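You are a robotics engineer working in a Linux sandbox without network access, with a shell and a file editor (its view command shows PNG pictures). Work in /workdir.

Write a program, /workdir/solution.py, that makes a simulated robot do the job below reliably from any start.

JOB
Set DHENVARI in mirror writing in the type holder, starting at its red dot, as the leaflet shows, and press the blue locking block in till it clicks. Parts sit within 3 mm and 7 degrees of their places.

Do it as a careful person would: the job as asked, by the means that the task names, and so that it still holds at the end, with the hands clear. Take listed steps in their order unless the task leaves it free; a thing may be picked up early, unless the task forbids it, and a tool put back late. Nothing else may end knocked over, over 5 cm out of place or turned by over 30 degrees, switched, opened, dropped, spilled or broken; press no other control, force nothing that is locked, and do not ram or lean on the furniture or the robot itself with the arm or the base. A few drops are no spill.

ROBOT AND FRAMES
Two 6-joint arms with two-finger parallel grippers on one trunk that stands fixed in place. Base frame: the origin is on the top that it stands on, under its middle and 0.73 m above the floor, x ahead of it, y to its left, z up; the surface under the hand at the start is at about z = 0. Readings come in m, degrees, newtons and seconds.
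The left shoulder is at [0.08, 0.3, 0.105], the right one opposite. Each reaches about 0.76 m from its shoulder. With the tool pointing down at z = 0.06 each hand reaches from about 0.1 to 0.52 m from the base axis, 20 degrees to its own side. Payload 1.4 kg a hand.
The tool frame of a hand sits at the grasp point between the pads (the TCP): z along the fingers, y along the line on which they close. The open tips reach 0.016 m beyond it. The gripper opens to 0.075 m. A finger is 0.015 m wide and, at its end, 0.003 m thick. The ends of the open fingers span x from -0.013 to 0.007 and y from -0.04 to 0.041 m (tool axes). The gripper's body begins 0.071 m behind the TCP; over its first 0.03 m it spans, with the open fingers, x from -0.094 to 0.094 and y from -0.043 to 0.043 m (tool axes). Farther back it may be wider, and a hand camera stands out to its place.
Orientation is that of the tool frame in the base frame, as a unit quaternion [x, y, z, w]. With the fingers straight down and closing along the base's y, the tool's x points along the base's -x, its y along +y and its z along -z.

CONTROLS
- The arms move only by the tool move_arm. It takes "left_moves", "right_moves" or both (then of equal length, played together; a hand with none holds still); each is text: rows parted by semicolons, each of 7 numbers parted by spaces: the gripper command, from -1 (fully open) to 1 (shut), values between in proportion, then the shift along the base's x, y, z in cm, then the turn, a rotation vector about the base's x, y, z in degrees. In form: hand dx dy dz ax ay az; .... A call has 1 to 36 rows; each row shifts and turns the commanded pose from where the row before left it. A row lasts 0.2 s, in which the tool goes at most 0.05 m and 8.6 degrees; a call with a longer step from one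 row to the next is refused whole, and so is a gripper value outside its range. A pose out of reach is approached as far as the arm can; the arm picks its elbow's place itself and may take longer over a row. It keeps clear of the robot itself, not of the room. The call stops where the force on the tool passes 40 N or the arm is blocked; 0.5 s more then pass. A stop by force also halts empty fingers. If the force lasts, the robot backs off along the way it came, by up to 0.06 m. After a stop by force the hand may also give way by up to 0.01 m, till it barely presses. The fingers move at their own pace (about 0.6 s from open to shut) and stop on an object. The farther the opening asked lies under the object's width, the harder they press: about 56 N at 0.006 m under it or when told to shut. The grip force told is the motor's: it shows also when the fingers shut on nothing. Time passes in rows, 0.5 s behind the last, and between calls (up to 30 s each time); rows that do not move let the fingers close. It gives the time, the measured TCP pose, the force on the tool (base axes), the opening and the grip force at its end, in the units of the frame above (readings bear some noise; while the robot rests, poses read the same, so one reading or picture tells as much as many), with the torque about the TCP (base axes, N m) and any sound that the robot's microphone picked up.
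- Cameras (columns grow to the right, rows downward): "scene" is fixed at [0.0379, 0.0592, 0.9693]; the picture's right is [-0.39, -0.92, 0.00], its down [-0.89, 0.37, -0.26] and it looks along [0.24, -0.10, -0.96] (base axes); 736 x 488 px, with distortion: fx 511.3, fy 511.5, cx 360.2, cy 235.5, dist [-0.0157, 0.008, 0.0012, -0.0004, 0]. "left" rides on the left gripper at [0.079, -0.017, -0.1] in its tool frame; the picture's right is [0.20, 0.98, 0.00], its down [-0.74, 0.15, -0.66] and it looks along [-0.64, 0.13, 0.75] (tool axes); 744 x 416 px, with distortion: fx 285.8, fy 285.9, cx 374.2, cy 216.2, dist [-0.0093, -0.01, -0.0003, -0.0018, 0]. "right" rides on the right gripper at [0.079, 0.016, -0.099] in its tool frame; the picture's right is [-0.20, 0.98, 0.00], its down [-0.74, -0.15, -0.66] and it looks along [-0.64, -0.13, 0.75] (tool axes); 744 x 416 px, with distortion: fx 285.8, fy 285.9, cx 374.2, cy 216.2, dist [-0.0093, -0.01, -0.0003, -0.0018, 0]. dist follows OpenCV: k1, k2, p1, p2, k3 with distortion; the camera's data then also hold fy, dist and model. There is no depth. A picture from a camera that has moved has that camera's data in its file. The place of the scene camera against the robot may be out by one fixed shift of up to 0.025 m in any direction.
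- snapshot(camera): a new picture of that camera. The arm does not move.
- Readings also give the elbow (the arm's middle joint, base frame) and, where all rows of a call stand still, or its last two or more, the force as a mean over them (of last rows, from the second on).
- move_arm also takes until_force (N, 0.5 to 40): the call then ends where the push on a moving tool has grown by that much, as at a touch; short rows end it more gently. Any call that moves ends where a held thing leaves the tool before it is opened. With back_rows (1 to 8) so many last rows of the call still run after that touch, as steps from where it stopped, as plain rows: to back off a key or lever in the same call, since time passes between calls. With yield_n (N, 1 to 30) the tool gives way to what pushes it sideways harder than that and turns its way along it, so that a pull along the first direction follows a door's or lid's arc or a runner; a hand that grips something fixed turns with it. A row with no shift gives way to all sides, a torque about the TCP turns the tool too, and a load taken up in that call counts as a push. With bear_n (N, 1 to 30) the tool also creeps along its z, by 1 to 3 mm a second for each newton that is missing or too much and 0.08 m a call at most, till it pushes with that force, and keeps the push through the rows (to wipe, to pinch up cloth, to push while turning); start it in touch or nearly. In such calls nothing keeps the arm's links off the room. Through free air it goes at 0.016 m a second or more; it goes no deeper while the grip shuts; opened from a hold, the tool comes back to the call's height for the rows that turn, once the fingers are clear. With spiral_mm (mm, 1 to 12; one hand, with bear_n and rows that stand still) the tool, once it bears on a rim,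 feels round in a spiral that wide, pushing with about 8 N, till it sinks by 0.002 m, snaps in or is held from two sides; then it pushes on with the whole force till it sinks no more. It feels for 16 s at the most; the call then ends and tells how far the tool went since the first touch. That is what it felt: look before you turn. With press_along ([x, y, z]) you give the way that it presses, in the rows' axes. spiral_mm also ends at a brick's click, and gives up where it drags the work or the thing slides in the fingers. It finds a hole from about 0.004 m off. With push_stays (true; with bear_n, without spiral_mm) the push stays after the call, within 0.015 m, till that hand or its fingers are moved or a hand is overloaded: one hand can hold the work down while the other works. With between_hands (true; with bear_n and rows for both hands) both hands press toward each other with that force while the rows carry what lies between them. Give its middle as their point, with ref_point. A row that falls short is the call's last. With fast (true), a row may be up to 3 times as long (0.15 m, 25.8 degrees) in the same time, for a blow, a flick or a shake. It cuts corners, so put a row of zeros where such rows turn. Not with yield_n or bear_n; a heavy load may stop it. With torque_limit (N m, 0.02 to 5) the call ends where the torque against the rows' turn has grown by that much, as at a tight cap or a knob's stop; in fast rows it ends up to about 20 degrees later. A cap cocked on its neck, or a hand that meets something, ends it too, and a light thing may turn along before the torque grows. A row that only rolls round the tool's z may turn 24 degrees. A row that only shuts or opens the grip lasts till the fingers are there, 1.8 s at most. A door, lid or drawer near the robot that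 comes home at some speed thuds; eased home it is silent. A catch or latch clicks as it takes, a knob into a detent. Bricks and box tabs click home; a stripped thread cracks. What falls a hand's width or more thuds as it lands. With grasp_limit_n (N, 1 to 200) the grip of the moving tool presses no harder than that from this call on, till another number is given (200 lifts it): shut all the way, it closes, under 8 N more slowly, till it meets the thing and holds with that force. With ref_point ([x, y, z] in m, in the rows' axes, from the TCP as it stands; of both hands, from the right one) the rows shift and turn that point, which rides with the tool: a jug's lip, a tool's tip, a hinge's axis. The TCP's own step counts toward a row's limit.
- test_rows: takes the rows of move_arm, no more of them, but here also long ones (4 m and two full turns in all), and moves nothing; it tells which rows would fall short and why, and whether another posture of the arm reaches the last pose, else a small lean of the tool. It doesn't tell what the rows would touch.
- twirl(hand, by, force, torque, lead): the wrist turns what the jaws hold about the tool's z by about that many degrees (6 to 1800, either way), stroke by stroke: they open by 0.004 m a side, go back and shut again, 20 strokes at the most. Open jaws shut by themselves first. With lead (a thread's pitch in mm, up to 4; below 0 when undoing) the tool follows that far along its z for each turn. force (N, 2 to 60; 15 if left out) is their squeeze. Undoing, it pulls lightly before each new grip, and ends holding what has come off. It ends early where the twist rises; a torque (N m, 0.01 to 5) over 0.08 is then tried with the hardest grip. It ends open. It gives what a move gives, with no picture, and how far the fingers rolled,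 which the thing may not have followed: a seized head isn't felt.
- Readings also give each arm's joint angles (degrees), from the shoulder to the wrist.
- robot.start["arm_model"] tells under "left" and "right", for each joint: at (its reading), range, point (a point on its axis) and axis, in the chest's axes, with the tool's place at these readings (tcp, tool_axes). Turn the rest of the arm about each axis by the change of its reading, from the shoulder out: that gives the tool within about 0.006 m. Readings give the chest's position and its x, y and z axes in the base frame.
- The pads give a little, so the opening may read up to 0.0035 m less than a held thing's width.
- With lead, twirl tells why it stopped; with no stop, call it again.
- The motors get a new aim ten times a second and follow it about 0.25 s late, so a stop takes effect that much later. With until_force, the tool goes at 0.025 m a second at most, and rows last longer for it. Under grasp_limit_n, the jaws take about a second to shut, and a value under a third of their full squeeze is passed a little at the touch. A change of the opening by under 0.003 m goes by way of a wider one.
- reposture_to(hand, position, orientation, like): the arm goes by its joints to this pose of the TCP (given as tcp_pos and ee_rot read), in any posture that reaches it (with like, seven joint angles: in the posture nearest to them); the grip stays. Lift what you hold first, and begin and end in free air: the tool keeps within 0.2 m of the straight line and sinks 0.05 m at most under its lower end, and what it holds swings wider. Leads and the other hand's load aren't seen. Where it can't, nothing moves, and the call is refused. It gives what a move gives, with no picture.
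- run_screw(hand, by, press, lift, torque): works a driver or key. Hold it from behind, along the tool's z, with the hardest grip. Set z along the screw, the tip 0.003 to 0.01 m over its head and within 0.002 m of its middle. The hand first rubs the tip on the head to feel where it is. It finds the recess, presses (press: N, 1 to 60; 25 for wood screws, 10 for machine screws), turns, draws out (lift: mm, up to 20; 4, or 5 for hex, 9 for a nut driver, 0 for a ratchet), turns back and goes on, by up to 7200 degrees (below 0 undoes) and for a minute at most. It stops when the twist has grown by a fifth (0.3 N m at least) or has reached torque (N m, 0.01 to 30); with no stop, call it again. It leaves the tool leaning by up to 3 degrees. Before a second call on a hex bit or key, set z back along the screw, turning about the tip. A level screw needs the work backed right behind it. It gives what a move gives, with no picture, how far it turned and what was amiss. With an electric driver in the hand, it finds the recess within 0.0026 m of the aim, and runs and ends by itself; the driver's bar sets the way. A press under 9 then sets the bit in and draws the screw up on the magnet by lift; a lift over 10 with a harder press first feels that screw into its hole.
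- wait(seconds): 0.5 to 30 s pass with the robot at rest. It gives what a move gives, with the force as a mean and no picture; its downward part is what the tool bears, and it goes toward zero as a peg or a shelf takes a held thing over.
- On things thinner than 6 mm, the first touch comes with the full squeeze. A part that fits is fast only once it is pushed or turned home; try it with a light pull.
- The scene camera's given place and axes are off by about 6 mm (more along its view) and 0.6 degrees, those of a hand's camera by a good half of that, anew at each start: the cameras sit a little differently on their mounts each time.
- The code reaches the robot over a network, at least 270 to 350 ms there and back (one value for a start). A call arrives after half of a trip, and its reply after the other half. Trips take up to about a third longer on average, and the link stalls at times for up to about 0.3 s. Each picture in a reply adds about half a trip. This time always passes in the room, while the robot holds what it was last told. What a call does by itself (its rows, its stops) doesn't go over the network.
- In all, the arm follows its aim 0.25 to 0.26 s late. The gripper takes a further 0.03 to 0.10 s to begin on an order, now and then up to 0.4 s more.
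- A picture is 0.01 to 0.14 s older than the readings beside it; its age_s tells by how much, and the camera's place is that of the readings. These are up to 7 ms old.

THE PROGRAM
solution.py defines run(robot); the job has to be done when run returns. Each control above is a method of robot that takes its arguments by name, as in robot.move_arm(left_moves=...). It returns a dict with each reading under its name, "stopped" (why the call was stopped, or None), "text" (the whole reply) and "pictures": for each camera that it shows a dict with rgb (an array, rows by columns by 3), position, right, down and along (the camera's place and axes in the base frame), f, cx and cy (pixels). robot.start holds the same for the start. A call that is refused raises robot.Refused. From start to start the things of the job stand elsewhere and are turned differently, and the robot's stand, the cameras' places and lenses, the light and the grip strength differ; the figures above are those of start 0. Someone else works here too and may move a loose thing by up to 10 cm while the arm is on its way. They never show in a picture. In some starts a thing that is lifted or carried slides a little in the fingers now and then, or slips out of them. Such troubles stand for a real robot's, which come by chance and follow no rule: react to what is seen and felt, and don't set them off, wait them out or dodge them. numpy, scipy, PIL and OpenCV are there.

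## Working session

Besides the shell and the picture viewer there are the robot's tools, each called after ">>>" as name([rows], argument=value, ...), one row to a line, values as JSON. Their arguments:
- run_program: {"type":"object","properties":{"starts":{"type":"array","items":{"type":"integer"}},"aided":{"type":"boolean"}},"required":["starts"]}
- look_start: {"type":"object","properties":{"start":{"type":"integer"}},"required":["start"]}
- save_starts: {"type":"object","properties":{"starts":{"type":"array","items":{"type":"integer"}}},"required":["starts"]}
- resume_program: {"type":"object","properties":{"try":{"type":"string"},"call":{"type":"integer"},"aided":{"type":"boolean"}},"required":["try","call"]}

Start 0 reads:
clock: 0.0
left_tcp_pos: [0.3975, 0.2949, 0.1124]
left_ee_rot: [-0.001, 1.0, -0.004, -0.006]
left_wrist_force: [0.1, -0.7, -0.7]
left_ft_torque: [-0.01, 0.0, 0.0]
left_opening: 0.0752
left_gripper_force: 0.1
left_joint angles: [0.5, 25.2, 0.0, 76.6, 78.9, 89.5, 0.7]
left_elbow: [0.1935, 0.298, 0.3455]
right_tcp_pos: [0.3981, -0.2956, 0.1187]
right_ee_rot: [0.003, 1.0, 0.004, -0.013]
right_wrist_force: [-0.7, 0.8, -0.5]
right_ft_torque: [0.0, -0.04, 0.02]
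right_opening: 0.0748
right_gripper_force: 0.0
right_joint angles: [0.4, 26.2, 0.0, 73.9, 81.3, 89.5, 0.8]
right_elbow: [0.1998, -0.2993, 0.3417]
chest position: [-0.0, -0.0, 0.1051]
chest axes: [[1.0, 0.0, 0.0], [0.0, 1.0, 0.0], [0.0, 0.0, 1.0]]
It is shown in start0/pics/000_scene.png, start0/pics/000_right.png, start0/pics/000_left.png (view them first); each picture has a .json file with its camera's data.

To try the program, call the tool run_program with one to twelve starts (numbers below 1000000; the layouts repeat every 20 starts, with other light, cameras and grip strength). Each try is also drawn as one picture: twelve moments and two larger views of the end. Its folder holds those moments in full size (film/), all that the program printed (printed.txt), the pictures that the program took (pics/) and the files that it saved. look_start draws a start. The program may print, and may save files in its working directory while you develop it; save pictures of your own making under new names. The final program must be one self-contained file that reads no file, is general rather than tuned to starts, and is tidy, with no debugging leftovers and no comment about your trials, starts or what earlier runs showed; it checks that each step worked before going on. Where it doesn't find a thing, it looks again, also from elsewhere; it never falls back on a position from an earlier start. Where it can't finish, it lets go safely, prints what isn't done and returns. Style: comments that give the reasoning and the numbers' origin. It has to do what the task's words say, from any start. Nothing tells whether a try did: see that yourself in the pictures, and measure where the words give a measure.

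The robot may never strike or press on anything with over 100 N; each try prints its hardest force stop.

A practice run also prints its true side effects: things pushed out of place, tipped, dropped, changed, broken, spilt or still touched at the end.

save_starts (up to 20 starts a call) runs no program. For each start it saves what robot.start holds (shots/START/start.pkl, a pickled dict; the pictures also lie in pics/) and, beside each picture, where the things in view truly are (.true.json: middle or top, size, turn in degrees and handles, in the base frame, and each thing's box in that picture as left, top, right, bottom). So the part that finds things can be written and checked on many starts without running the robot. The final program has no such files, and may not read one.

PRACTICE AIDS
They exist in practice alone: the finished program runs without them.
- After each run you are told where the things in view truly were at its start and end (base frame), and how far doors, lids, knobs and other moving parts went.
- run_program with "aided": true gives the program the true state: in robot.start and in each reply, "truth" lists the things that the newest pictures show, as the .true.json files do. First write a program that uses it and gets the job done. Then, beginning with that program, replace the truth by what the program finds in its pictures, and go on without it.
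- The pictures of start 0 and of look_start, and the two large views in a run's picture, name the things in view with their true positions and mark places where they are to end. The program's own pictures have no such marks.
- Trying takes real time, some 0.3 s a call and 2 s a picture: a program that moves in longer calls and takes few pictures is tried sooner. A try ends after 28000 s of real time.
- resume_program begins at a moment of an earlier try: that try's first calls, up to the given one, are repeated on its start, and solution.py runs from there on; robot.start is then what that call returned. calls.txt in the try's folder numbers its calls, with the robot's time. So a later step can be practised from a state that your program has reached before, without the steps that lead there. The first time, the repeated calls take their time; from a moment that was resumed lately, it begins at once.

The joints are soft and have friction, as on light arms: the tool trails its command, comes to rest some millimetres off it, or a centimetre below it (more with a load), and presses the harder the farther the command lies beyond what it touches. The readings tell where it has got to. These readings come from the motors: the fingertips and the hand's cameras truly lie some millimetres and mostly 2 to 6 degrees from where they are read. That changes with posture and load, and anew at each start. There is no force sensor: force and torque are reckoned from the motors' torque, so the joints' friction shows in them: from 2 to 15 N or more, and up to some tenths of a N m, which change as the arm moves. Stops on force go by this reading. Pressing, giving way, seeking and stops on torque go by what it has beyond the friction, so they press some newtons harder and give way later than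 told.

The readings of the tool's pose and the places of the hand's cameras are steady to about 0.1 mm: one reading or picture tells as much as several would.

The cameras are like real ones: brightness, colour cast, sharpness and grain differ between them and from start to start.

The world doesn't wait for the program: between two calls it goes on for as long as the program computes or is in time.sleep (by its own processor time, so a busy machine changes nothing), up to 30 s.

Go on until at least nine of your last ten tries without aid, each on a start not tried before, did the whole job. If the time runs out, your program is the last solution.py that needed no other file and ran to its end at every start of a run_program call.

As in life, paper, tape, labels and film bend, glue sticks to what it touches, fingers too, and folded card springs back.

```bash
cd /workdir; ls -laR . | head -50; cat start0/pics/*.json; nproc; free -g; python -c "import cv2, scipy, numpy, sys; print(cv2.__version__, scipy.__version__, numpy.__version__, sys.version)"; pip list 2>/dev/null
```

```text
.:
total 16
drwxr-xr-x  4 agent agent 4096 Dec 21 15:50 .
drwxr-xr-x 22 root  root  4096 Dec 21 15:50 ..
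drwxr-xr-x  2 agent agent 4096 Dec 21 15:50 pics
drwxr-xr-x  3 agent agent 4096 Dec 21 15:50 start0

./pics:
total 8
drwxr-xr-x 2 agent agent 4096 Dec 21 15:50 .
drwxr-xr-x 4 agent agent 4096 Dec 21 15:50 ..

./start0:
total 12
drwxr-xr-x 3 agent agent 4096 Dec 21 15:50 .
drwxr-xr-x 4 agent agent 4096 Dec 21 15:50 ..
drwxr-xr-x 2 agent agent 4096 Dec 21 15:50 pics

./start0/pics:
total 1204
drwxr-xr-x 2 agent agent   4096 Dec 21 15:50 .
drwxr-xr-x 3 agent agent   4096 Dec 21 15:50 ..
-rw-r--r-- 1 agent agent    278 Jan  1  1970 000_left.json
-rw-r--r-- 1 agent agent 343920 Jan  1  1970 000_left.png
-rw-r--r-- 1 agent agent    277 Jan  1  1970 000_right.json
-rw-r--r-- 1 agent agent 358161 Jan  1  1970 000_right.png
-rw-r--r-- 1 agent agent    276 Jan  1  1970 000_scene.json
-rw-r--r-- 1 agent agent 504357 Jan  1  1970 000_scene.png
{"position": [0.3202, 0.2789, 0.2124], "right": [-0.2063, 0.9785, -0.0065], "down": [0.7456, 0.1616, 0.6466], "along": [0.6337, 0.1285, -0.7629], "f": 285.8, "cx": 374.2, "cy": 216.2, "fy": 285.9, "dist": [-0.0093, -0.01, -0.0003, -0.0018, 0], "model": "radial", "age_s": 0.027}{"position": [0.3226, -0.2794, 0.2202], "right": [0.2084, 0.978, 0.0015], "down": [0.7538, -0.1617, 0.637], "along": [0.6233, -0.1316, -0.7708], "f": 285.8, "cx": 374.2, "cy": 216.2, "fy": 285.9, "dist": [-0.0093, -0.01, -0.0003, -0.0018, 0], "model": "radial", "age_s": 0.033}{"position": [0.0379, 0.0592, 0.9693], "right": [-0.3865, -0.9223, 0.0], "down": [-0.8895, 0.3728, -0.2642], "along": [0.2436, -0.1021, -0.9645], "f": 511.3, "cx": 360.2, "cy": 235.5, "fy": 511.5, "dist": [-0.0157, 0.008, 0.0012, -0.0004, 0], "model": "radial", "age_s": 0.02}2
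               total        used        free      shared  buff/cache   available
Mem:               3           0           3           0           0           3
Swap:              0           0           0
4.12.0 1.16.1 2.3.5 3.13.15 (main, Aug  5 2026, 12:25:43) [GCC 15.3.0]
```

View /workdir/start0/pics/000_scene.png

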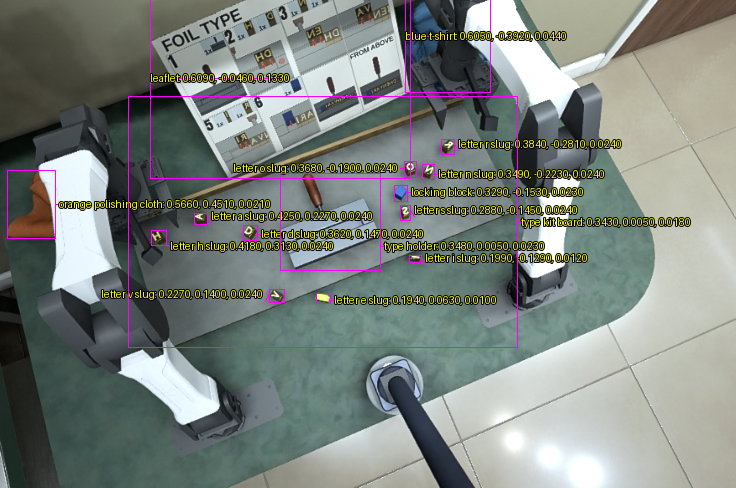

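View /workdir/start0/pics/000_right.png

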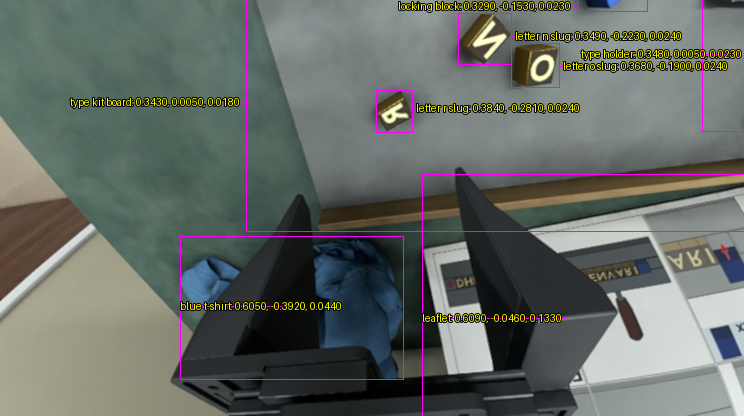

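View /workdir/start0/pics/000_left.png

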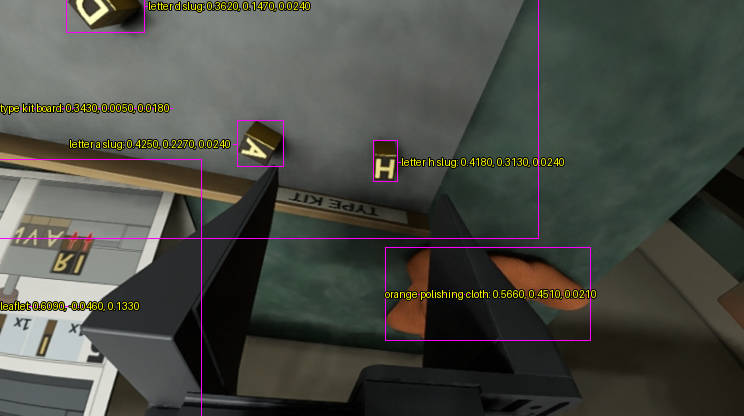

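>>> save_starts(starts=[0,1,2,3,4,5,6,7,8,9,10,11,12,13,14,15,16,17,18,19])

```text
shots/0: start.pkl, pics/000_scene.true.json, pics/000_right.true.json, pics/000_left.true.json
shots/1: start.pkl, pics/000_scene.true.json, pics/000_right.true.json, pics/000_left.true.json
shots/2: start.pkl, pics/000_scene.true.json, pics/000_right.true.json, pics/000_left.true.json
shots/3: start.pkl, pics/000_scene.true.json, pics/000_right.true.json, pics/000_left.true.json
shots/4: start.pkl, pics/000_scene.true.json, pics/000_right.true.json, pics/000_left.true.json
shots/5: start.pkl, pics/000_scene.true.json, pics/000_right.true.json, pics/000_left.true.json
shots/6: start.pkl, pics/000_scene.true.json, pics/000_right.true.json, pics/000_left.true.json
shots/7: start.pkl, pics/000_scene.true.json, pics/000_right.true.json, pics/000_left.true.json
shots/8: start.pkl, pics/000_scene.true.json, pics/000_right.true.json, pics/000_left.true.json
shots/9: start.pkl, pics/000_scene.true.json, pics/000_right.true.json, pics/000_left.true.json
shots/10: start.pkl, pics/000_scene.true.json, pics/000_right.true.json, pics/000_left.true.json
shots/11: start.pkl, pics/000_scene.true.json, pics/000_right.true.json, pics/000_left.true.json
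shots/12: start.pkl, pics/000_scene.true.json, pics/000_right.true.json, pics/000_left.true.json
shots/13: start.pkl, pics/000_scene.true.json, pics/000_right.true.json, pics/000_left.true.json
shots/14: start.pkl, pics/000_scene.true.json, pics/000_right.true.json, pics/000_left.true.json
shots/15: start.pkl, pics/000_scene.true.json, pics/000_right.true.json, pics/000_left.true.json
shots/16: start.pkl, pics/000_scene.true.json, pics/000_right.true.json, pics/000_left.true.json
shots/17: start.pkl, pics/000_scene.true.json, pics/000_right.true.json, pics/000_left.true.json
shots/18: start.pkl, pics/000_scene.true.json, pics/000_right.true.json, pics/000_left.true.json
shots/19: start.pkl, pics/000_scene.true.json, pics/000_right.true.json, pics/000_left.true.json
```

```bash
cd /workdir; ls shots/0/pics; cat shots/0/pics/000_scene.true.json; python -c "
import pickle
d=pickle.load(open('shots/0/start.pkl','rb'))
for k,v in d.items():
    if k=='pictures':
        for c,p in v.items(): print(c,{a:(b if a!='rgb' else b.shape) for a,b in p.items()})
    else: print(k,repr(v))
"
```

```text
000_left.json
000_left.png
000_left.true.json
000_right.json
000_right.png
000_right.true.json
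000_scene.json
000_scene.png
000_scene.true.json
{"time_s": 0.0, "things": [{"name": "letter d slug", "centre": [0.362, 0.147, 0.024], "size": [0.015, 0.02, 0.024], "yaw": 37.0, "tilt": 0, "foot_top_z": [0.012, 0.036], "box": [243, 225, 257, 240]}, {"name": "letter h slug", "centre": [0.418, 0.313, 0.024], "size": [0.015, 0.02, 0.024], "yaw": 100.0, "tilt": 0, "foot_top_z": [0.012, 0.036], "box": [151, 230, 166, 245]}, {"name": "letter e slug", "centre": [0.194, 0.063, 0.01], "size": [0.013, 0.02, 0.024], "yaw": 145.0, "tilt": 90, "foot_top_z": [0.0, 0.02], "box": [316, 293, 330, 303]}, {"name": "letter n slug", "centre": [0.349, -0.223, 0.024], "size": [0.015, 0.02, 0.024], "yaw": -136.0, "tilt": 0, "foot_top_z": [0.012, 0.036], "box": [422, 164, 434, 179]}, {"name": "letter v slug", "centre": [0.227, 0.14, 0.024], "size": [0.014, 0.02, 0.024], "yaw": -51.0, "tilt": 0, "foot_top_z": [0.012, 0.036], "box": [269, 289, 284, 302]}, {"name": "letter a slug", "centre": [0.425, 0.227, 0.024], "size": [0.016, 0.02, 0.024], "yaw": -21.0, "tilt": 0, "foot_top_z": [0.012, 0.036], "box": [194, 213, 207, 224]}, {"name": "letter r slug", "centre": [0.384, -0.281, 0.024], "size": [0.014, 0.02, 0.024], "yaw": -158.0, "tilt": 0, "foot_top_z": [0.012, 0.036], "box": [441, 139, 454, 154]}, {"name": "letter i slug", "centre": [0.199, -0.129, 0.012], "size": [0.008, 0.02, 0.024], "yaw": -27.0, "tilt": 0, "foot_top_z": [0.0, 0.024], "box": [409, 255, 421, 262]}, {"name": "locking block", "centre": [0.329, -0.153, 0.023], "size": [0.018, 0.02, 0.021], "yaw": 34.0, "tilt": 0, "foot_top_z": [0.012, 0.033], "box": [394, 185, 407, 201]}, {"name": "letter o slug", "centre": [0.368, -0.19, 0.024], "size": [0.016, 0.02, 0.024], "yaw": -90.0, "tilt": 0, "foot_top_z": [0.012, 0.036], "box": [404, 161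, 416, 177]}, {"name": "letter s slug", "centre": [0.288, -0.145, 0.024], "size": [0.013, 0.02, 0.024], "yaw": -96.0, "tilt": 0, "foot_top_z": [0.012, 0.036], "box": [400, 205, 410, 220]}, {"name": "blue t-shirt", "centre": [0.605, -0.392, 0.044], "corners": [[0.515, -0.321, 0.003], [0.54, -0.54, 0.007], [0.69, -0.493, 0.002], [0.668, -0.317, 0.061]], "top_z": 0.144, "box": [405, -19, 490, 92]}, {"name": "orange polishing cloth", "centre": [0.566, 0.451, 0.021], "corners": [[0.534, 0.587, 0.008], [0.515, 0.371, 0.015], [0.658, 0.38, 0.002], [0.642, 0.499, 0.019]], "top_z": 0.06, "box": [7, 170, 55, 238]}, {"name": "type kit board", "centre": [0.343, 0.005, 0.018], "size": [0.72, 0.26, 0.036], "yaw": -90.0, "tilt": 0, "foot_top_z": [0.0, 0.036], "box": [128, 96, 517, 347]}, {"name": "type holder", "centre": [0.348, 0.005, 0.023], "size": [0.173, 0.17, 0.022], "yaw": -90.0, "tilt": 0, "foot_top_z": [0.012, 0.034], "box": [280, 173, 380, 270]}, {"name": "leaflet", "centre": [0.609, -0.046, 0.133], "size": [0.42, 0.193, 0.265], "yaw": -84.0, "tilt": 0, "foot_top_z": [0.0, 0.265], "box": [150, -19, 410, 178]}]}stopped None
text 'clock: 0.0\nleft_tcp_pos: [0.3975, 0.2949, 0.1124]\nleft_ee_rot: [-0.001, 1.0, -0.004, -0.006]\nleft_wrist_force: [0.1, -0.7, -0.7]\nleft_ft_torque: [-0.01, 0.0, 0.0]\nleft_opening: 0.0752\nleft_gripper_force: 0.1\nleft_joint angles: [0.5, 25.2, 0.0, 76.6, 78.9, 89.5, 0.7]\nleft_elbow: [0.1935, 0.298, 0.3455]\nright_tcp_pos: [0.3981, -0.2956, 0.1187]\nright_ee_rot: [0.003, 1.0, 0.004, -0.013]\nright_wrist_force: [-0.7, 0.8, -0.5]\nright_ft_torque: [0.0, -0.04, 0.02]\nright_opening: 0.0748\nright_gripper_force: 0.0\nright_joint angles: [0.4, 26.2, 0.0, 73.9, 81.3, 89.5, 0.8]\nright_elbow: [0.1998, -0.2993, 0.3417]\nchest position: [-0.0, -0.0, 0.1051]\nchest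 axes: [[1.0, 0.0, 0.0], [0.0, 1.0, 0.0], [0.0, 0.0, 1.0]]'
clock 0.0
left_tcp_pos [0.3975, 0.2949, 0.1124]
left_ee_rot [-0.001, 1.0, -0.004, -0.006]
left_wrist_force [0.1, -0.7, -0.7]
left_ft_torque [-0.01, 0.0, 0.0]
left_opening 0.0752
left_gripper_force 0.1
left_joint angles [0.5, 25.2, 0.0, 76.6, 78.9, 89.5, 0.7]
left_elbow [0.1935, 0.298, 0.3455]
right_tcp_pos [0.3981, -0.2956, 0.1187]
right_ee_rot [0.003, 1.0, 0.004, -0.013]
right_wrist_force [-0.7, 0.8, -0.5]
right_ft_torque [0.0, -0.04, 0.02]
right_opening 0.0748
right_gripper_force 0.0
right_joint angles [0.4, 26.2, 0.0, 73.9, 81.3, 89.5, 0.8]
right_elbow [0.1998, -0.2993, 0.3417]
chest position [-0.0, -0.0, 0.1051]
chest axes [[1.0, 0.0, 0.0], [0.0, 1.0, 0.0], [0.0, 0.0, 1.0]]
scene {'position': array([0.0379, 0.0592, 0.9693]), 'right': array([-0.3865, -0.9223,  0.    ]), 'down': array([-0.8895,  0.3728, -0.2642]), 'along': array([ 0.2436, -0.1021, -0.9645]), 'f': 511.3, 'cx': 360.2, 'cy': 235.5, 'fy': 511.5, 'dist': array([-0.0157,  0.008 ,  0.0012, -0.0004,  0.    ]), 'model': 'radial', 'age_s': 0.02, 'rgb': (488, 736, 3)}
right {'position': array([ 0.3226, -0.2794,  0.2202]), 'right': array([0.2084, 0.978 , 0.0015]), 'down': array([ 0.7538, -0.1617,  0.637 ]), 'along': array([ 0.6233, -0.1316, -0.7708]), 'f': 285.8, 'cx': 374.2, 'cy': 216.2, 'fy': 285.9, 'dist': array([-0.0093, -0.01  , -0.0003, -0.0018,  0.    ]), 'model': 'radial', 'age_s': 0.033, 'rgb': (416, 744, 3)}
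left {'position': array([0.3202, 0.2789, 0.2124]), 'right': array([-0.2063,  0.9785, -0.0065]), 'down': array([0.7456, 0.1616, 0.6466]), 'along': array([ 0.6337,  0.1285, -0.7629]), 'f': 285.8, 'cx': 374.2, 'cy': 216.2, 'fy': 285.9, 'dist': array([-0.0093, -0.01  , -0.0003, -0.0018,  0.    ]), 'model': 'radial', 'age_s': 0.027, 'rgb': (416, 744, 3)}
arm_model {'left': {'at': [0.52, 25.24, 0.0, 76.63, 78.87, 89.51, 0.66], 'range': [[-148.0, 173.0], [-88.0, 118.0], [0.0, 0.0], [2.0, 175.0], [-88.0, 88.0], [2.0, 178.0], [-118.0, 118.0]], 'point': [[0.06, 0.3, -0.0409], [0.08, 0.2998, 0.0], [0.08, 0.2998, 0.0], [0.1926, 0.2988, 0.2388], [0.4447, 0.2965, 0.2471], [0.4832, 0.2961, 0.1726], [0.4433, 0.2962, 0.1378]], 'axis': [[0.0, 0.0, -1.0], [0.0092, 1.0, 0.0], [0.0, 0.0, 0.0], [0.0092, 1.0, 0.0], [0.0092, 1.0, 0.0], [0.9999, -0.0092, -0.0129], [0.013, 0.0085, 0.9999]], 'slides': [False, False, False, False, False, False, False], 'tcp': [0.3976, 0.295, 0.0074], 'tool_axes': [[-0.9999, -0.0024, 0.013], [-0.0025, 1.0, -0.0084], [-0.013, -0.0085, -0.9999]]}, 'right': {'at': [0.43, 26.24, 0.0, 73.92, 81.34, 89.54, 0.8], 'range': [[-148.0, 173.0], [-88.0, 118.0], [0.0, 0.0], [2.0, 175.0], [-88.0, 88.0], [2.0, 178.0], [-118.0, 118.0]], 'point': [[0.06, -0.3, -0.0409], [0.08, -0.2998, 0.0], [0.08, -0.2998, 0.0], [0.1967, -0.2989, 0.2368], [0.4484, -0.297, 0.2527], [0.486, -0.2968, 0.1777], [0.4456, -0.2968, 0.1434]], 'axis': [[0.0, 0.0, 1.0], [-0.0076, 1.0, 0.0], [0.0, 0.0, 0.0], [-0.0076, 1.0, 0.0], [-0.0076, 1.0, 0.0], [-0.9996, -0.0076, 0.0262], [-0.0262, 0.0078, -0.9996]], 'slides': [False, False, False, False, False, False, False], 'tcp': [0.3982, -0.2955, 0.0136], 'tool_axes': [[-0.9996, 0.0064, 0.0263], [0.0066, 1.0, 0.0076], [-0.0262, 0.0078, -0.9996]]}}
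```

```bash
cd /workdir; mkdir -p v; python -c "
import cv2
im=cv2.imread('shots/0/pics/000_scene.png')
cv2.imwrite('v/a.png',cv2.resize(im[0:340,120:500],None,fx=3.5,fy=3.5,interpolation=cv2.INTER_CUBIC))
"
```

```text
(no output)
```

View /workdir/v/a.png

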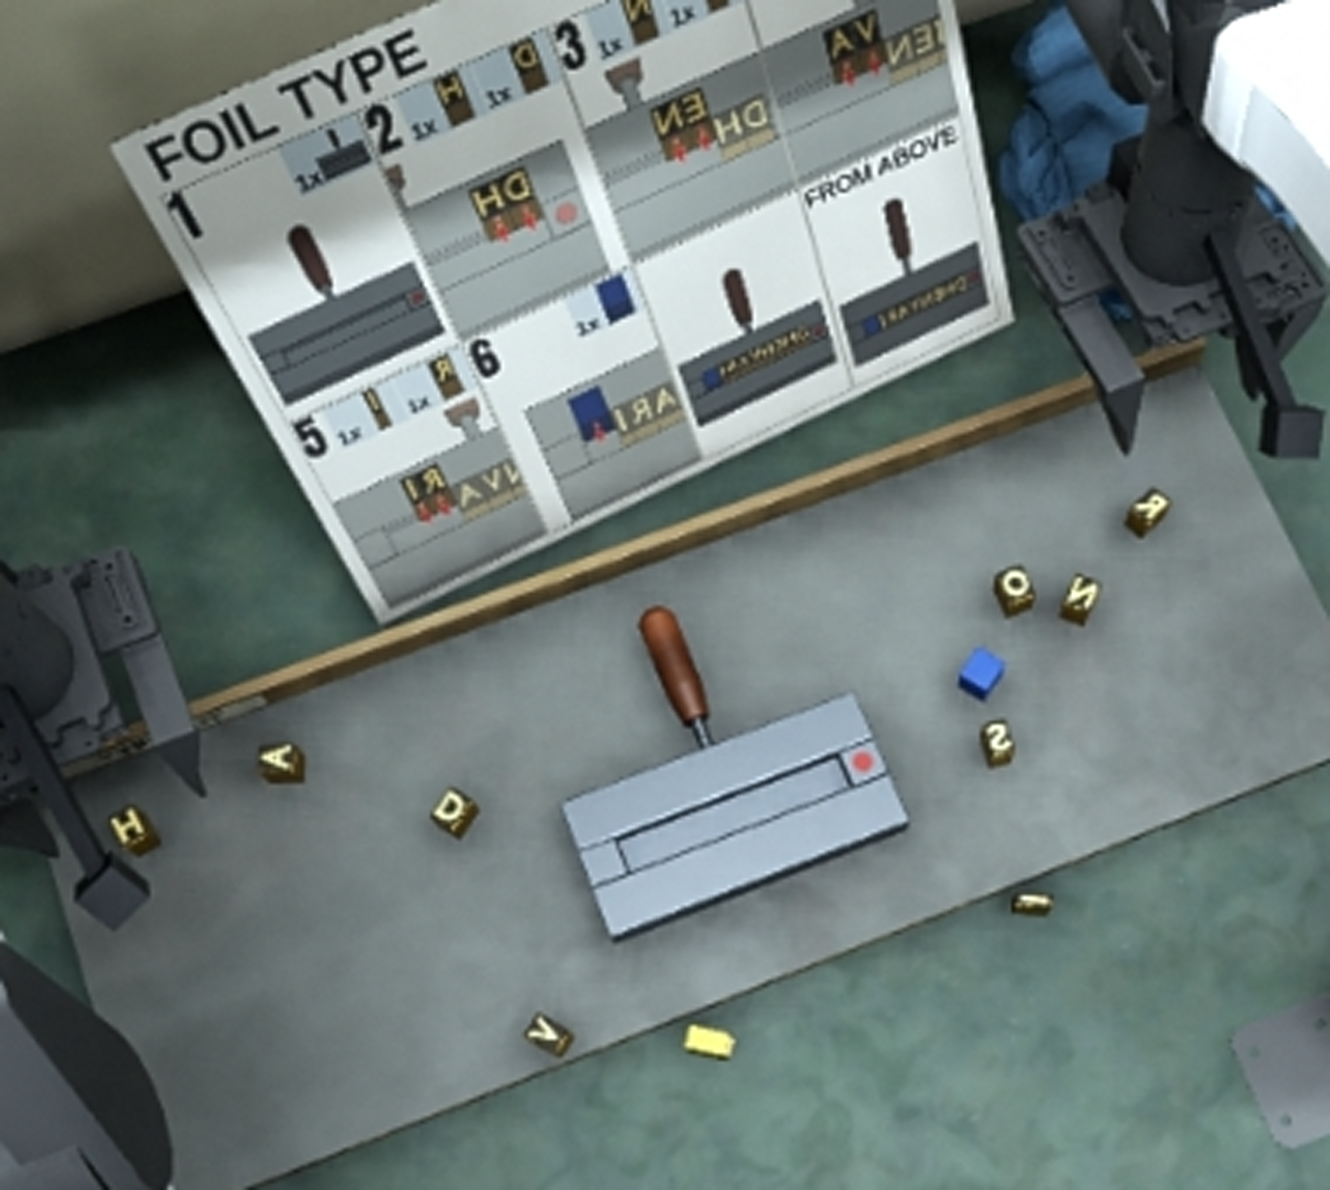

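```bash
cd /workdir; python -c "
import json,pickle
for s in range(20):
    th={}
    for c in ['scene','left','right']:
        for t in json.load(open(f'shots/{s}/pics/000_{c}.true.json'))['things']: th[t['name']]=t
    d=pickle.load(open(f'shots/{s}/start.pkl','rb'))
    print('==',s,d['left_tcp_pos'],d['right_tcp_pos'],d['pictures']['scene']['position'],d['pictures']['scene']['f'],d['pictures']['scene']['rgb'].shape,d['pictures']['left']['f'],d['pictures']['left']['rgb'].shape)
    o=[]
    for n,t in th.items():
        if 'size' in t: o.append('%s(%d,%d,%d y%d%s)'%(n.replace('letter ','').replace(' slug','').replace('type ',''),t['centre'][0]*1000,t['centre'][1]*1000,t['centre'][2]*1000,t['yaw'],' TILT%d'%t['tilt'] if t['tilt'] else ''))
        else: o.append(n)
    print('  ',' '.join(o))
"
python -c "
import cv2,numpy as np
for k in range(2):
  ims=[cv2.resize(cv2.imread(f'shots/{s}/pics/000_scene.png'),(620,420)) for s in range(k*9+1,k*9+10)]
  cv2.imwrite(f'v/m{k}.png',np.vstack([np.hstack(ims[i*3:i*3+3]) for i in range(3)]))
"
```

```text
== 0 [0.3975, 0.2949, 0.1124] [0.3981, -0.2956, 0.1187] [0.0379 0.0592 0.9693] 511.3 (488, 736, 3) 285.8 (416, 744, 3)
   d(362,147,24 y37) h(418,313,24 y100) e(194,63,10 y145 TILT90) n(349,-223,24 y-136) v(227,140,24 y-51) a(425,227,24 y-21) r(384,-281,24 y-158) i(199,-129,12 y-27) locking block(329,-153,23 y34) o(368,-190,24 y-90) s(288,-145,24 y-96) blue t-shirt orange polishing cloth kit board(343,5,18 y-90) holder(348,5,23 y-90) leaflet(609,-46,133 y-84)
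== 1 [0.3963, 0.295, 0.1129] [0.3958, -0.2956, 0.1196] [ 0.1299 -0.0382  0.9787] 619.2 (488, 736, 3) 285.8 (416, 744, 3)
   d(258,256,24 y-44) h(369,345,24 y40) e(222,180,24 y-105) n(186,93,10 y94 TILT90) v(445,-236,24 y169) a(428,207,24 y-15) r(403,-241,24 y34) i(302,299,24 y-70) locking block(242,-226,23 y140) o(368,-190,24 y-90) s(288,-145,24 y-96) blue t-shirt orange polishing cloth kit board(343,5,18 y-90) holder(348,5,23 y-90) leaflet(620,51,133 y-88)
== 2 [0.3975, 0.2948, 0.1112] [0.3967, -0.2958, 0.1196] [-0.0198 -0.1583  0.9567] 525.4 (488, 736, 3) 285.8 (416, 744, 3)
   d(187,341,7 y-15 TILT90) h(379,422,24 y-56) e(226,201,24 y92) n(258,-82,24 y97) v(411,-169,24 y-7) a(244,289,24 y177) r(190,-173,12 y-12) i(224,-4,24 y-59) locking block(439,-33,23 y-86) kit board(343,105,18 y-90) blue t-shirt holder(348,105,23 y-90) o(368,-90,24 y-90) leaflet(622,180,133 y-89) s(288,-45,24 y-96) orange polishing cloth
== 3 [0.3959, 0.2948, 0.1132] [0.3968, -0.2953, 0.1194] [-0.0629 -0.1897  1.3236] 657.3 (488, 736, 3) 285.8 (416, 744, 3)
   d(200,144,12 y-49) h(424,299,24 y156) e(428,254,24 y-108) n(192,199,12 y11) v(251,-65,24 y-102) a(399,430,24 y-35) r(257,-229,24 y67) i(408,-53,24 y-178) locking block(181,-91,10 y-81 TILT90) kit board(343,105,18 y-90) blue t-shirt holder(348,105,23 y-90) o(368,-90,24 y-90) s(288,-45,24 y-96) leaflet(609,82,133 y-91) orange polishing cloth
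== 4 [0.3976, 0.2955, 0.1129] [0.397, -0.2956, 0.119] [0.0866 0.0088 0.9797] 519.7 (488, 736, 3) 285.8 (416, 744, 3)
   d(221,225,24 y18) h(286,223,24 y-90) e(458,-31,24 y-176) n(332,280,24 y-20) v(260,-248,24 y75) a(378,324,24 y-46) r(419,-190,24 y164) i(227,52,24 y-70) locking block(417,-81,23 y-138) blue t-shirt kit board(343,105,18 y-90) o(368,-90,24 y-90) holder(348,105,23 y-90) s(288,-45,24 y-96) orange polishing cloth leaflet(600,40,133 y-88)
== 5 [0.2063, 0.5181, 0.1112] [0.3974, -0.296, 0.1192] [-0.0157 -0.3158  0.8911] 561.3 (488, 736, 3) 285.8 (416, 744, 3)
   d(248,432,24 y27) h(254,380,24 y-56) e(408,333,24 y27) n(441,270,24 y-99) v(289,-130,24 y12) a(326,434,24 y16) r(391,-4,24 y-46) i(224,129,24 y54) locking block(293,-199,23 y-139) blue t-shirt o(368,-40,24 y-90) s(288,5,24 y-96) holder(348,155,23 y-90) orange polishing cloth kit board(343,155,18 y-90)
== 6 [0.3931, 0.2951, 0.1137] [0.3982, -0.2952, 0.1191] [-0.1682 -0.7353  1.0157] 657.3 (488, 736, 3) 285.8 (416, 744, 3)
   d(217,294,24 y34) h(181,103,10 y66 TILT90) e(382,318,24 y-88) n(420,-145,24 y39) v(190,6,12 y37) a(270,220,24 y24) r(255,-276,24 y-25) i(179,-59,4 y-21 TILT90) locking block(415,-318,23 y-1) o(368,-190,24 y-90) blue t-shirt orange polishing cloth kit board(343,5,18 y-90) holder(348,5,23 y-90) leaflet(622,30,133 y-86)
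== 7 [0.3973, 0.2956, 0.116] [0.3941, -0.2955, 0.1234] [ 0.0617 -0.187   0.9803] 558.9 (488, 736, 3) 285.8 (416, 744, 3)
   d(239,27,24 y-103) h(273,397,24 y-126) e(197,153,12 y-155) n(418,-216,24 y-133) v(191,61,12 y3) a(450,371,24 y2) r(302,-220,24 y51) i(405,311,24 y-167) locking block(272,-86,23 y-117) kit board(343,105,18 y-90) blue t-shirt holder(348,105,23 y-90) o(368,-90,24 y-90) s(288,-45,24 y-96) orange polishing cloth leaflet(604,33,133 y-89)
== 8 [0.3969, 0.2953, 0.1215] [0.3941, -0.2955, 0.1235] [0.0208 0.3319 0.9865] 554.7 (488, 736, 3) 285.8 (416, 744, 3)
   d(344,372,24 y-73) e(224,10,24 y-6) n(352,-116,24 y-45) v(397,-183,24 y-72) a(336,476,24 y4) r(397,-148,24 y-121) i(259,405,24 y-17) locking block(297,-159,23 y165) kit board(343,155,18 y-90) holder(348,155,23 y-90) leaflet(602,231,133 y-91) blue t-shirt o(368,-40,24 y-90) s(288,5,24 y-96) orange polishing cloth
== 9 [0.3944, 0.2955, 0.116] [0.3966, -0.2952, 0.1196] [-0.2479 -0.6492  0.3847] 657.3 (488, 736, 3) 285.8 (416, 744, 3)
   d(421,174,24 y-37) h(358,202,24 y-156) e(375,296,24 y24) n(220,109,24 y-76) v(442,-133,24 y-34) a(199,198,12 y28) r(265,-323,24 y-148) i(235,78,24 y-111) locking block(403,-187,23 y178) o(368,-190,24 y-90) blue t-shirt orange polishing cloth kit board(343,5,18 y-90) holder(348,5,23 y-90) leaflet(605,26,133 y-85)
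== 10 [0.3964, 0.2945, 0.1129] [0.3972, -0.2952, 0.119] [0.1013 0.0735 0.983 ] 490.7 (488, 736, 3) 285.8 (416, 744, 3)
   d(226,249,24 y-50) h(222,168,24 y-53) e(357,-149,24 y17) n(351,179,24 y-64) v(322,-132,24 y-153) a(222,213,24 y-158) r(185,-201,7 y-79 TILT90) i(387,319,24 y-158) locking block(340,-271,23 y141) o(368,-190,24 y-90) s(288,-145,24 y-96) blue t-shirt orange polishing cloth leaflet(613,91,133 y-93) kit board(343,5,18 y-90) holder(348,5,23 y-90)
== 11 [0.3969, 0.2947, 0.1128] [0.3968, -0.2957, 0.1192] [-0.0154  0.0323  0.9425] 562.3 (488, 736, 3) 285.8 (416, 744, 3)
   d(236,-16,24 y-5) h(441,293,24 y2) e(220,158,24 y-174) n(400,-254,24 y160) v(224,-151,24 y-150) a(316,313,24 y-152) r(443,-162,24 y161) i(189,96,12 y-95) locking block(243,-250,23 y-66) o(368,-190,24 y-90) s(288,-145,24 y-96) blue t-shirt orange polishing cloth leaflet(614,90,133 y-85) kit board(343,5,18 y-90) holder(348,5,23 y-90)
== 12 [0.3969, 0.2951, 0.1132] [0.3964, -0.2948, 0.1196] [ 0.0621 -0.1201  1.0135] 657.3 (488, 736, 3) 285.8 (416, 744, 3)
   d(404,-34,24 y85) h(452,364,24 y137) e(250,231,24 y-43) n(237,124,24 y-155) v(339,-132,24 y-108) a(322,317,24 y-86) r(192,113,12 y102) i(406,319,24 y-91) locking block(449,-60,23 y178) kit board(343,105,18 y-90) blue t-shirt o(368,-90,24 y-90) holder(348,105,23 y-90) s(288,-45,24 y-96) leaflet(590,51,133 y-91) orange polishing cloth
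== 13 [0.3951, 0.2953, 0.1155] [0.3949, -0.2958, 0.1219] [0.0147 0.0672 1.0147] 555.0 (488, 736, 3) 285.8 (416, 744, 3)
   d(165,109,24 y176) h(228,202,24 y47) e(183,-165,24 y-60) n(182,-129,24 y-13) v(187,41,24 y-156) a(339,265,24 y-147) r(369,-236,24 y82) i(384,140,24 y110) locking block(268,-360,23 y-168) o(318,-240,24 y-90) orange polishing cloth s(238,-195,24 y-96) blue t-shirt leaflet(573,87,133 y-92) kit board(293,-45,18 y-90) holder(298,-45,23 y-90)
== 14 [0.3968, 0.2951, 0.1136] [0.398, -0.2956, 0.1193] [-5.000e-04 -4.000e-04  9.386e-01] 657.3 (488, 736, 3) 285.8 (416, 744, 3)
   d(352,319,24 y-147) h(254,175,24 y-103) e(429,-137,24 y-13) n(219,-174,24 y-7) v(399,-237,24 y-168) a(192,109,12 y180) r(437,-182,24 y-123) i(255,286,24 y-30) locking block(395,-307,23 y7) o(368,-190,24 y-90) s(288,-145,24 y-96) blue t-shirt orange polishing cloth kit board(343,5,18 y-90) leaflet(619,65,133 y-93) holder(348,5,23 y-90)
== 15 [0.3971, 0.2952, 0.1132] [0.3963, -0.2955, 0.1202] [-0.0781  0.0137  0.9575] 599.2 (488, 736, 3) 285.8 (416, 744, 3)
   d(307,69,24 y-137) h(242,168,24 y-17) e(269,224,24 y-124) n(357,-364,24 y177) v(227,-312,24 y-85) a(435,274,24 y161) r(402,-263,24 y22) i(225,-4,24 y121) locking block(422,-169,23 y-149) o(368,-240,24 y-90) s(288,-195,24 y-96) orange polishing cloth blue t-shirt kit board(343,-45,18 y-90) holder(348,-45,23 y-90) leaflet(608,-28,133 y-90)
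== 16 [0.3923, 0.2954, 0.1129] [0.3964, -0.2952, 0.1193] [0.1035 0.3515 0.9716] 599.1 (488, 736, 3) 285.8 (416, 744, 3)
   d(217,161,24 y-149) h(435,396,24 y-25) e(174,21,6 y83 TILT90) n(315,-177,24 y103) v(444,-33,24 y-127) a(391,413,24 y-13) r(246,-91,24 y-67) i(446,216,24 y176) locking block(196,-177,10 y-79 TILT90) kit board(343,105,18 y-90) blue t-shirt holder(348,105,23 y-90) o(368,-90,24 y-90) s(288,-45,24 y-96) orange polishing cloth leaflet(601,30,133 y-93)
== 17 [0.3959, 0.2952, 0.1123] [0.3972, -0.2954, 0.1188] [ 0.072  -0.0118  0.9898] 550.0 (488, 736, 3) 285.8 (416, 744, 3)
   d(348,328,24 y-112) h(176,119,8 y-130 TILT90) e(191,202,6 y-21 TILT90) n(258,151,24 y158) v(255,-296,24 y0) a(194,48,12 y114) r(388,-274,24 y133) i(305,208,24 y158) locking block(285,-295,23 y97) o(368,-190,24 y-90) s(288,-145,24 y-96) blue t-shirt orange polishing cloth kit board(343,5,18 y-90) holder(348,5,23 y-90) leaflet(605,-19,133 y-89)
== 18 [0.3986, 0.2947, 0.1135] [0.3973, -0.2957, 0.1192] [0.132  0.0405 1.0065] 559.1 (488, 736, 3) 285.8 (416, 744, 3)
   d(217,162,24 y-42) h(337,376,24 y-179) e(394,362,24 y-171) n(220,-22,24 y1) v(224,-128,24 y61) a(337,208,24 y141) r(431,-251,24 y12) i(258,271,24 y156) locking block(243,-191,23 y177) o(368,-140,24 y-90) blue t-shirt s(288,-95,24 y-96) kit board(343,55,18 y-90) holder(348,55,23 y-90) orange polishing cloth leaflet(622,100,133 y-87)
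== 19 [0.3924, 0.2954, 0.1149] [0.3972, -0.2955, 0.1188] [ 0.0603 -0.1261  0.9897] 657.3 (488, 736, 3) 285.8 (416, 744, 3)
   d(311,449,24 y19) h(198,144,12 y-15) e(447,294,24 y109) n(260,-184,24 y-96) v(311,285,24 y-72) a(409,402,24 y-111) r(366,1,24 y77) i(207,108,12 y-4) locking block(338,-173,23 y-47) kit board(343,155,18 y-90) holder(348,155,23 y-90) blue t-shirt leaflet(597,113,133 y-91) o(368,-40,24 y-90) s(288,5,24 y-96) orange polishing cloth
```

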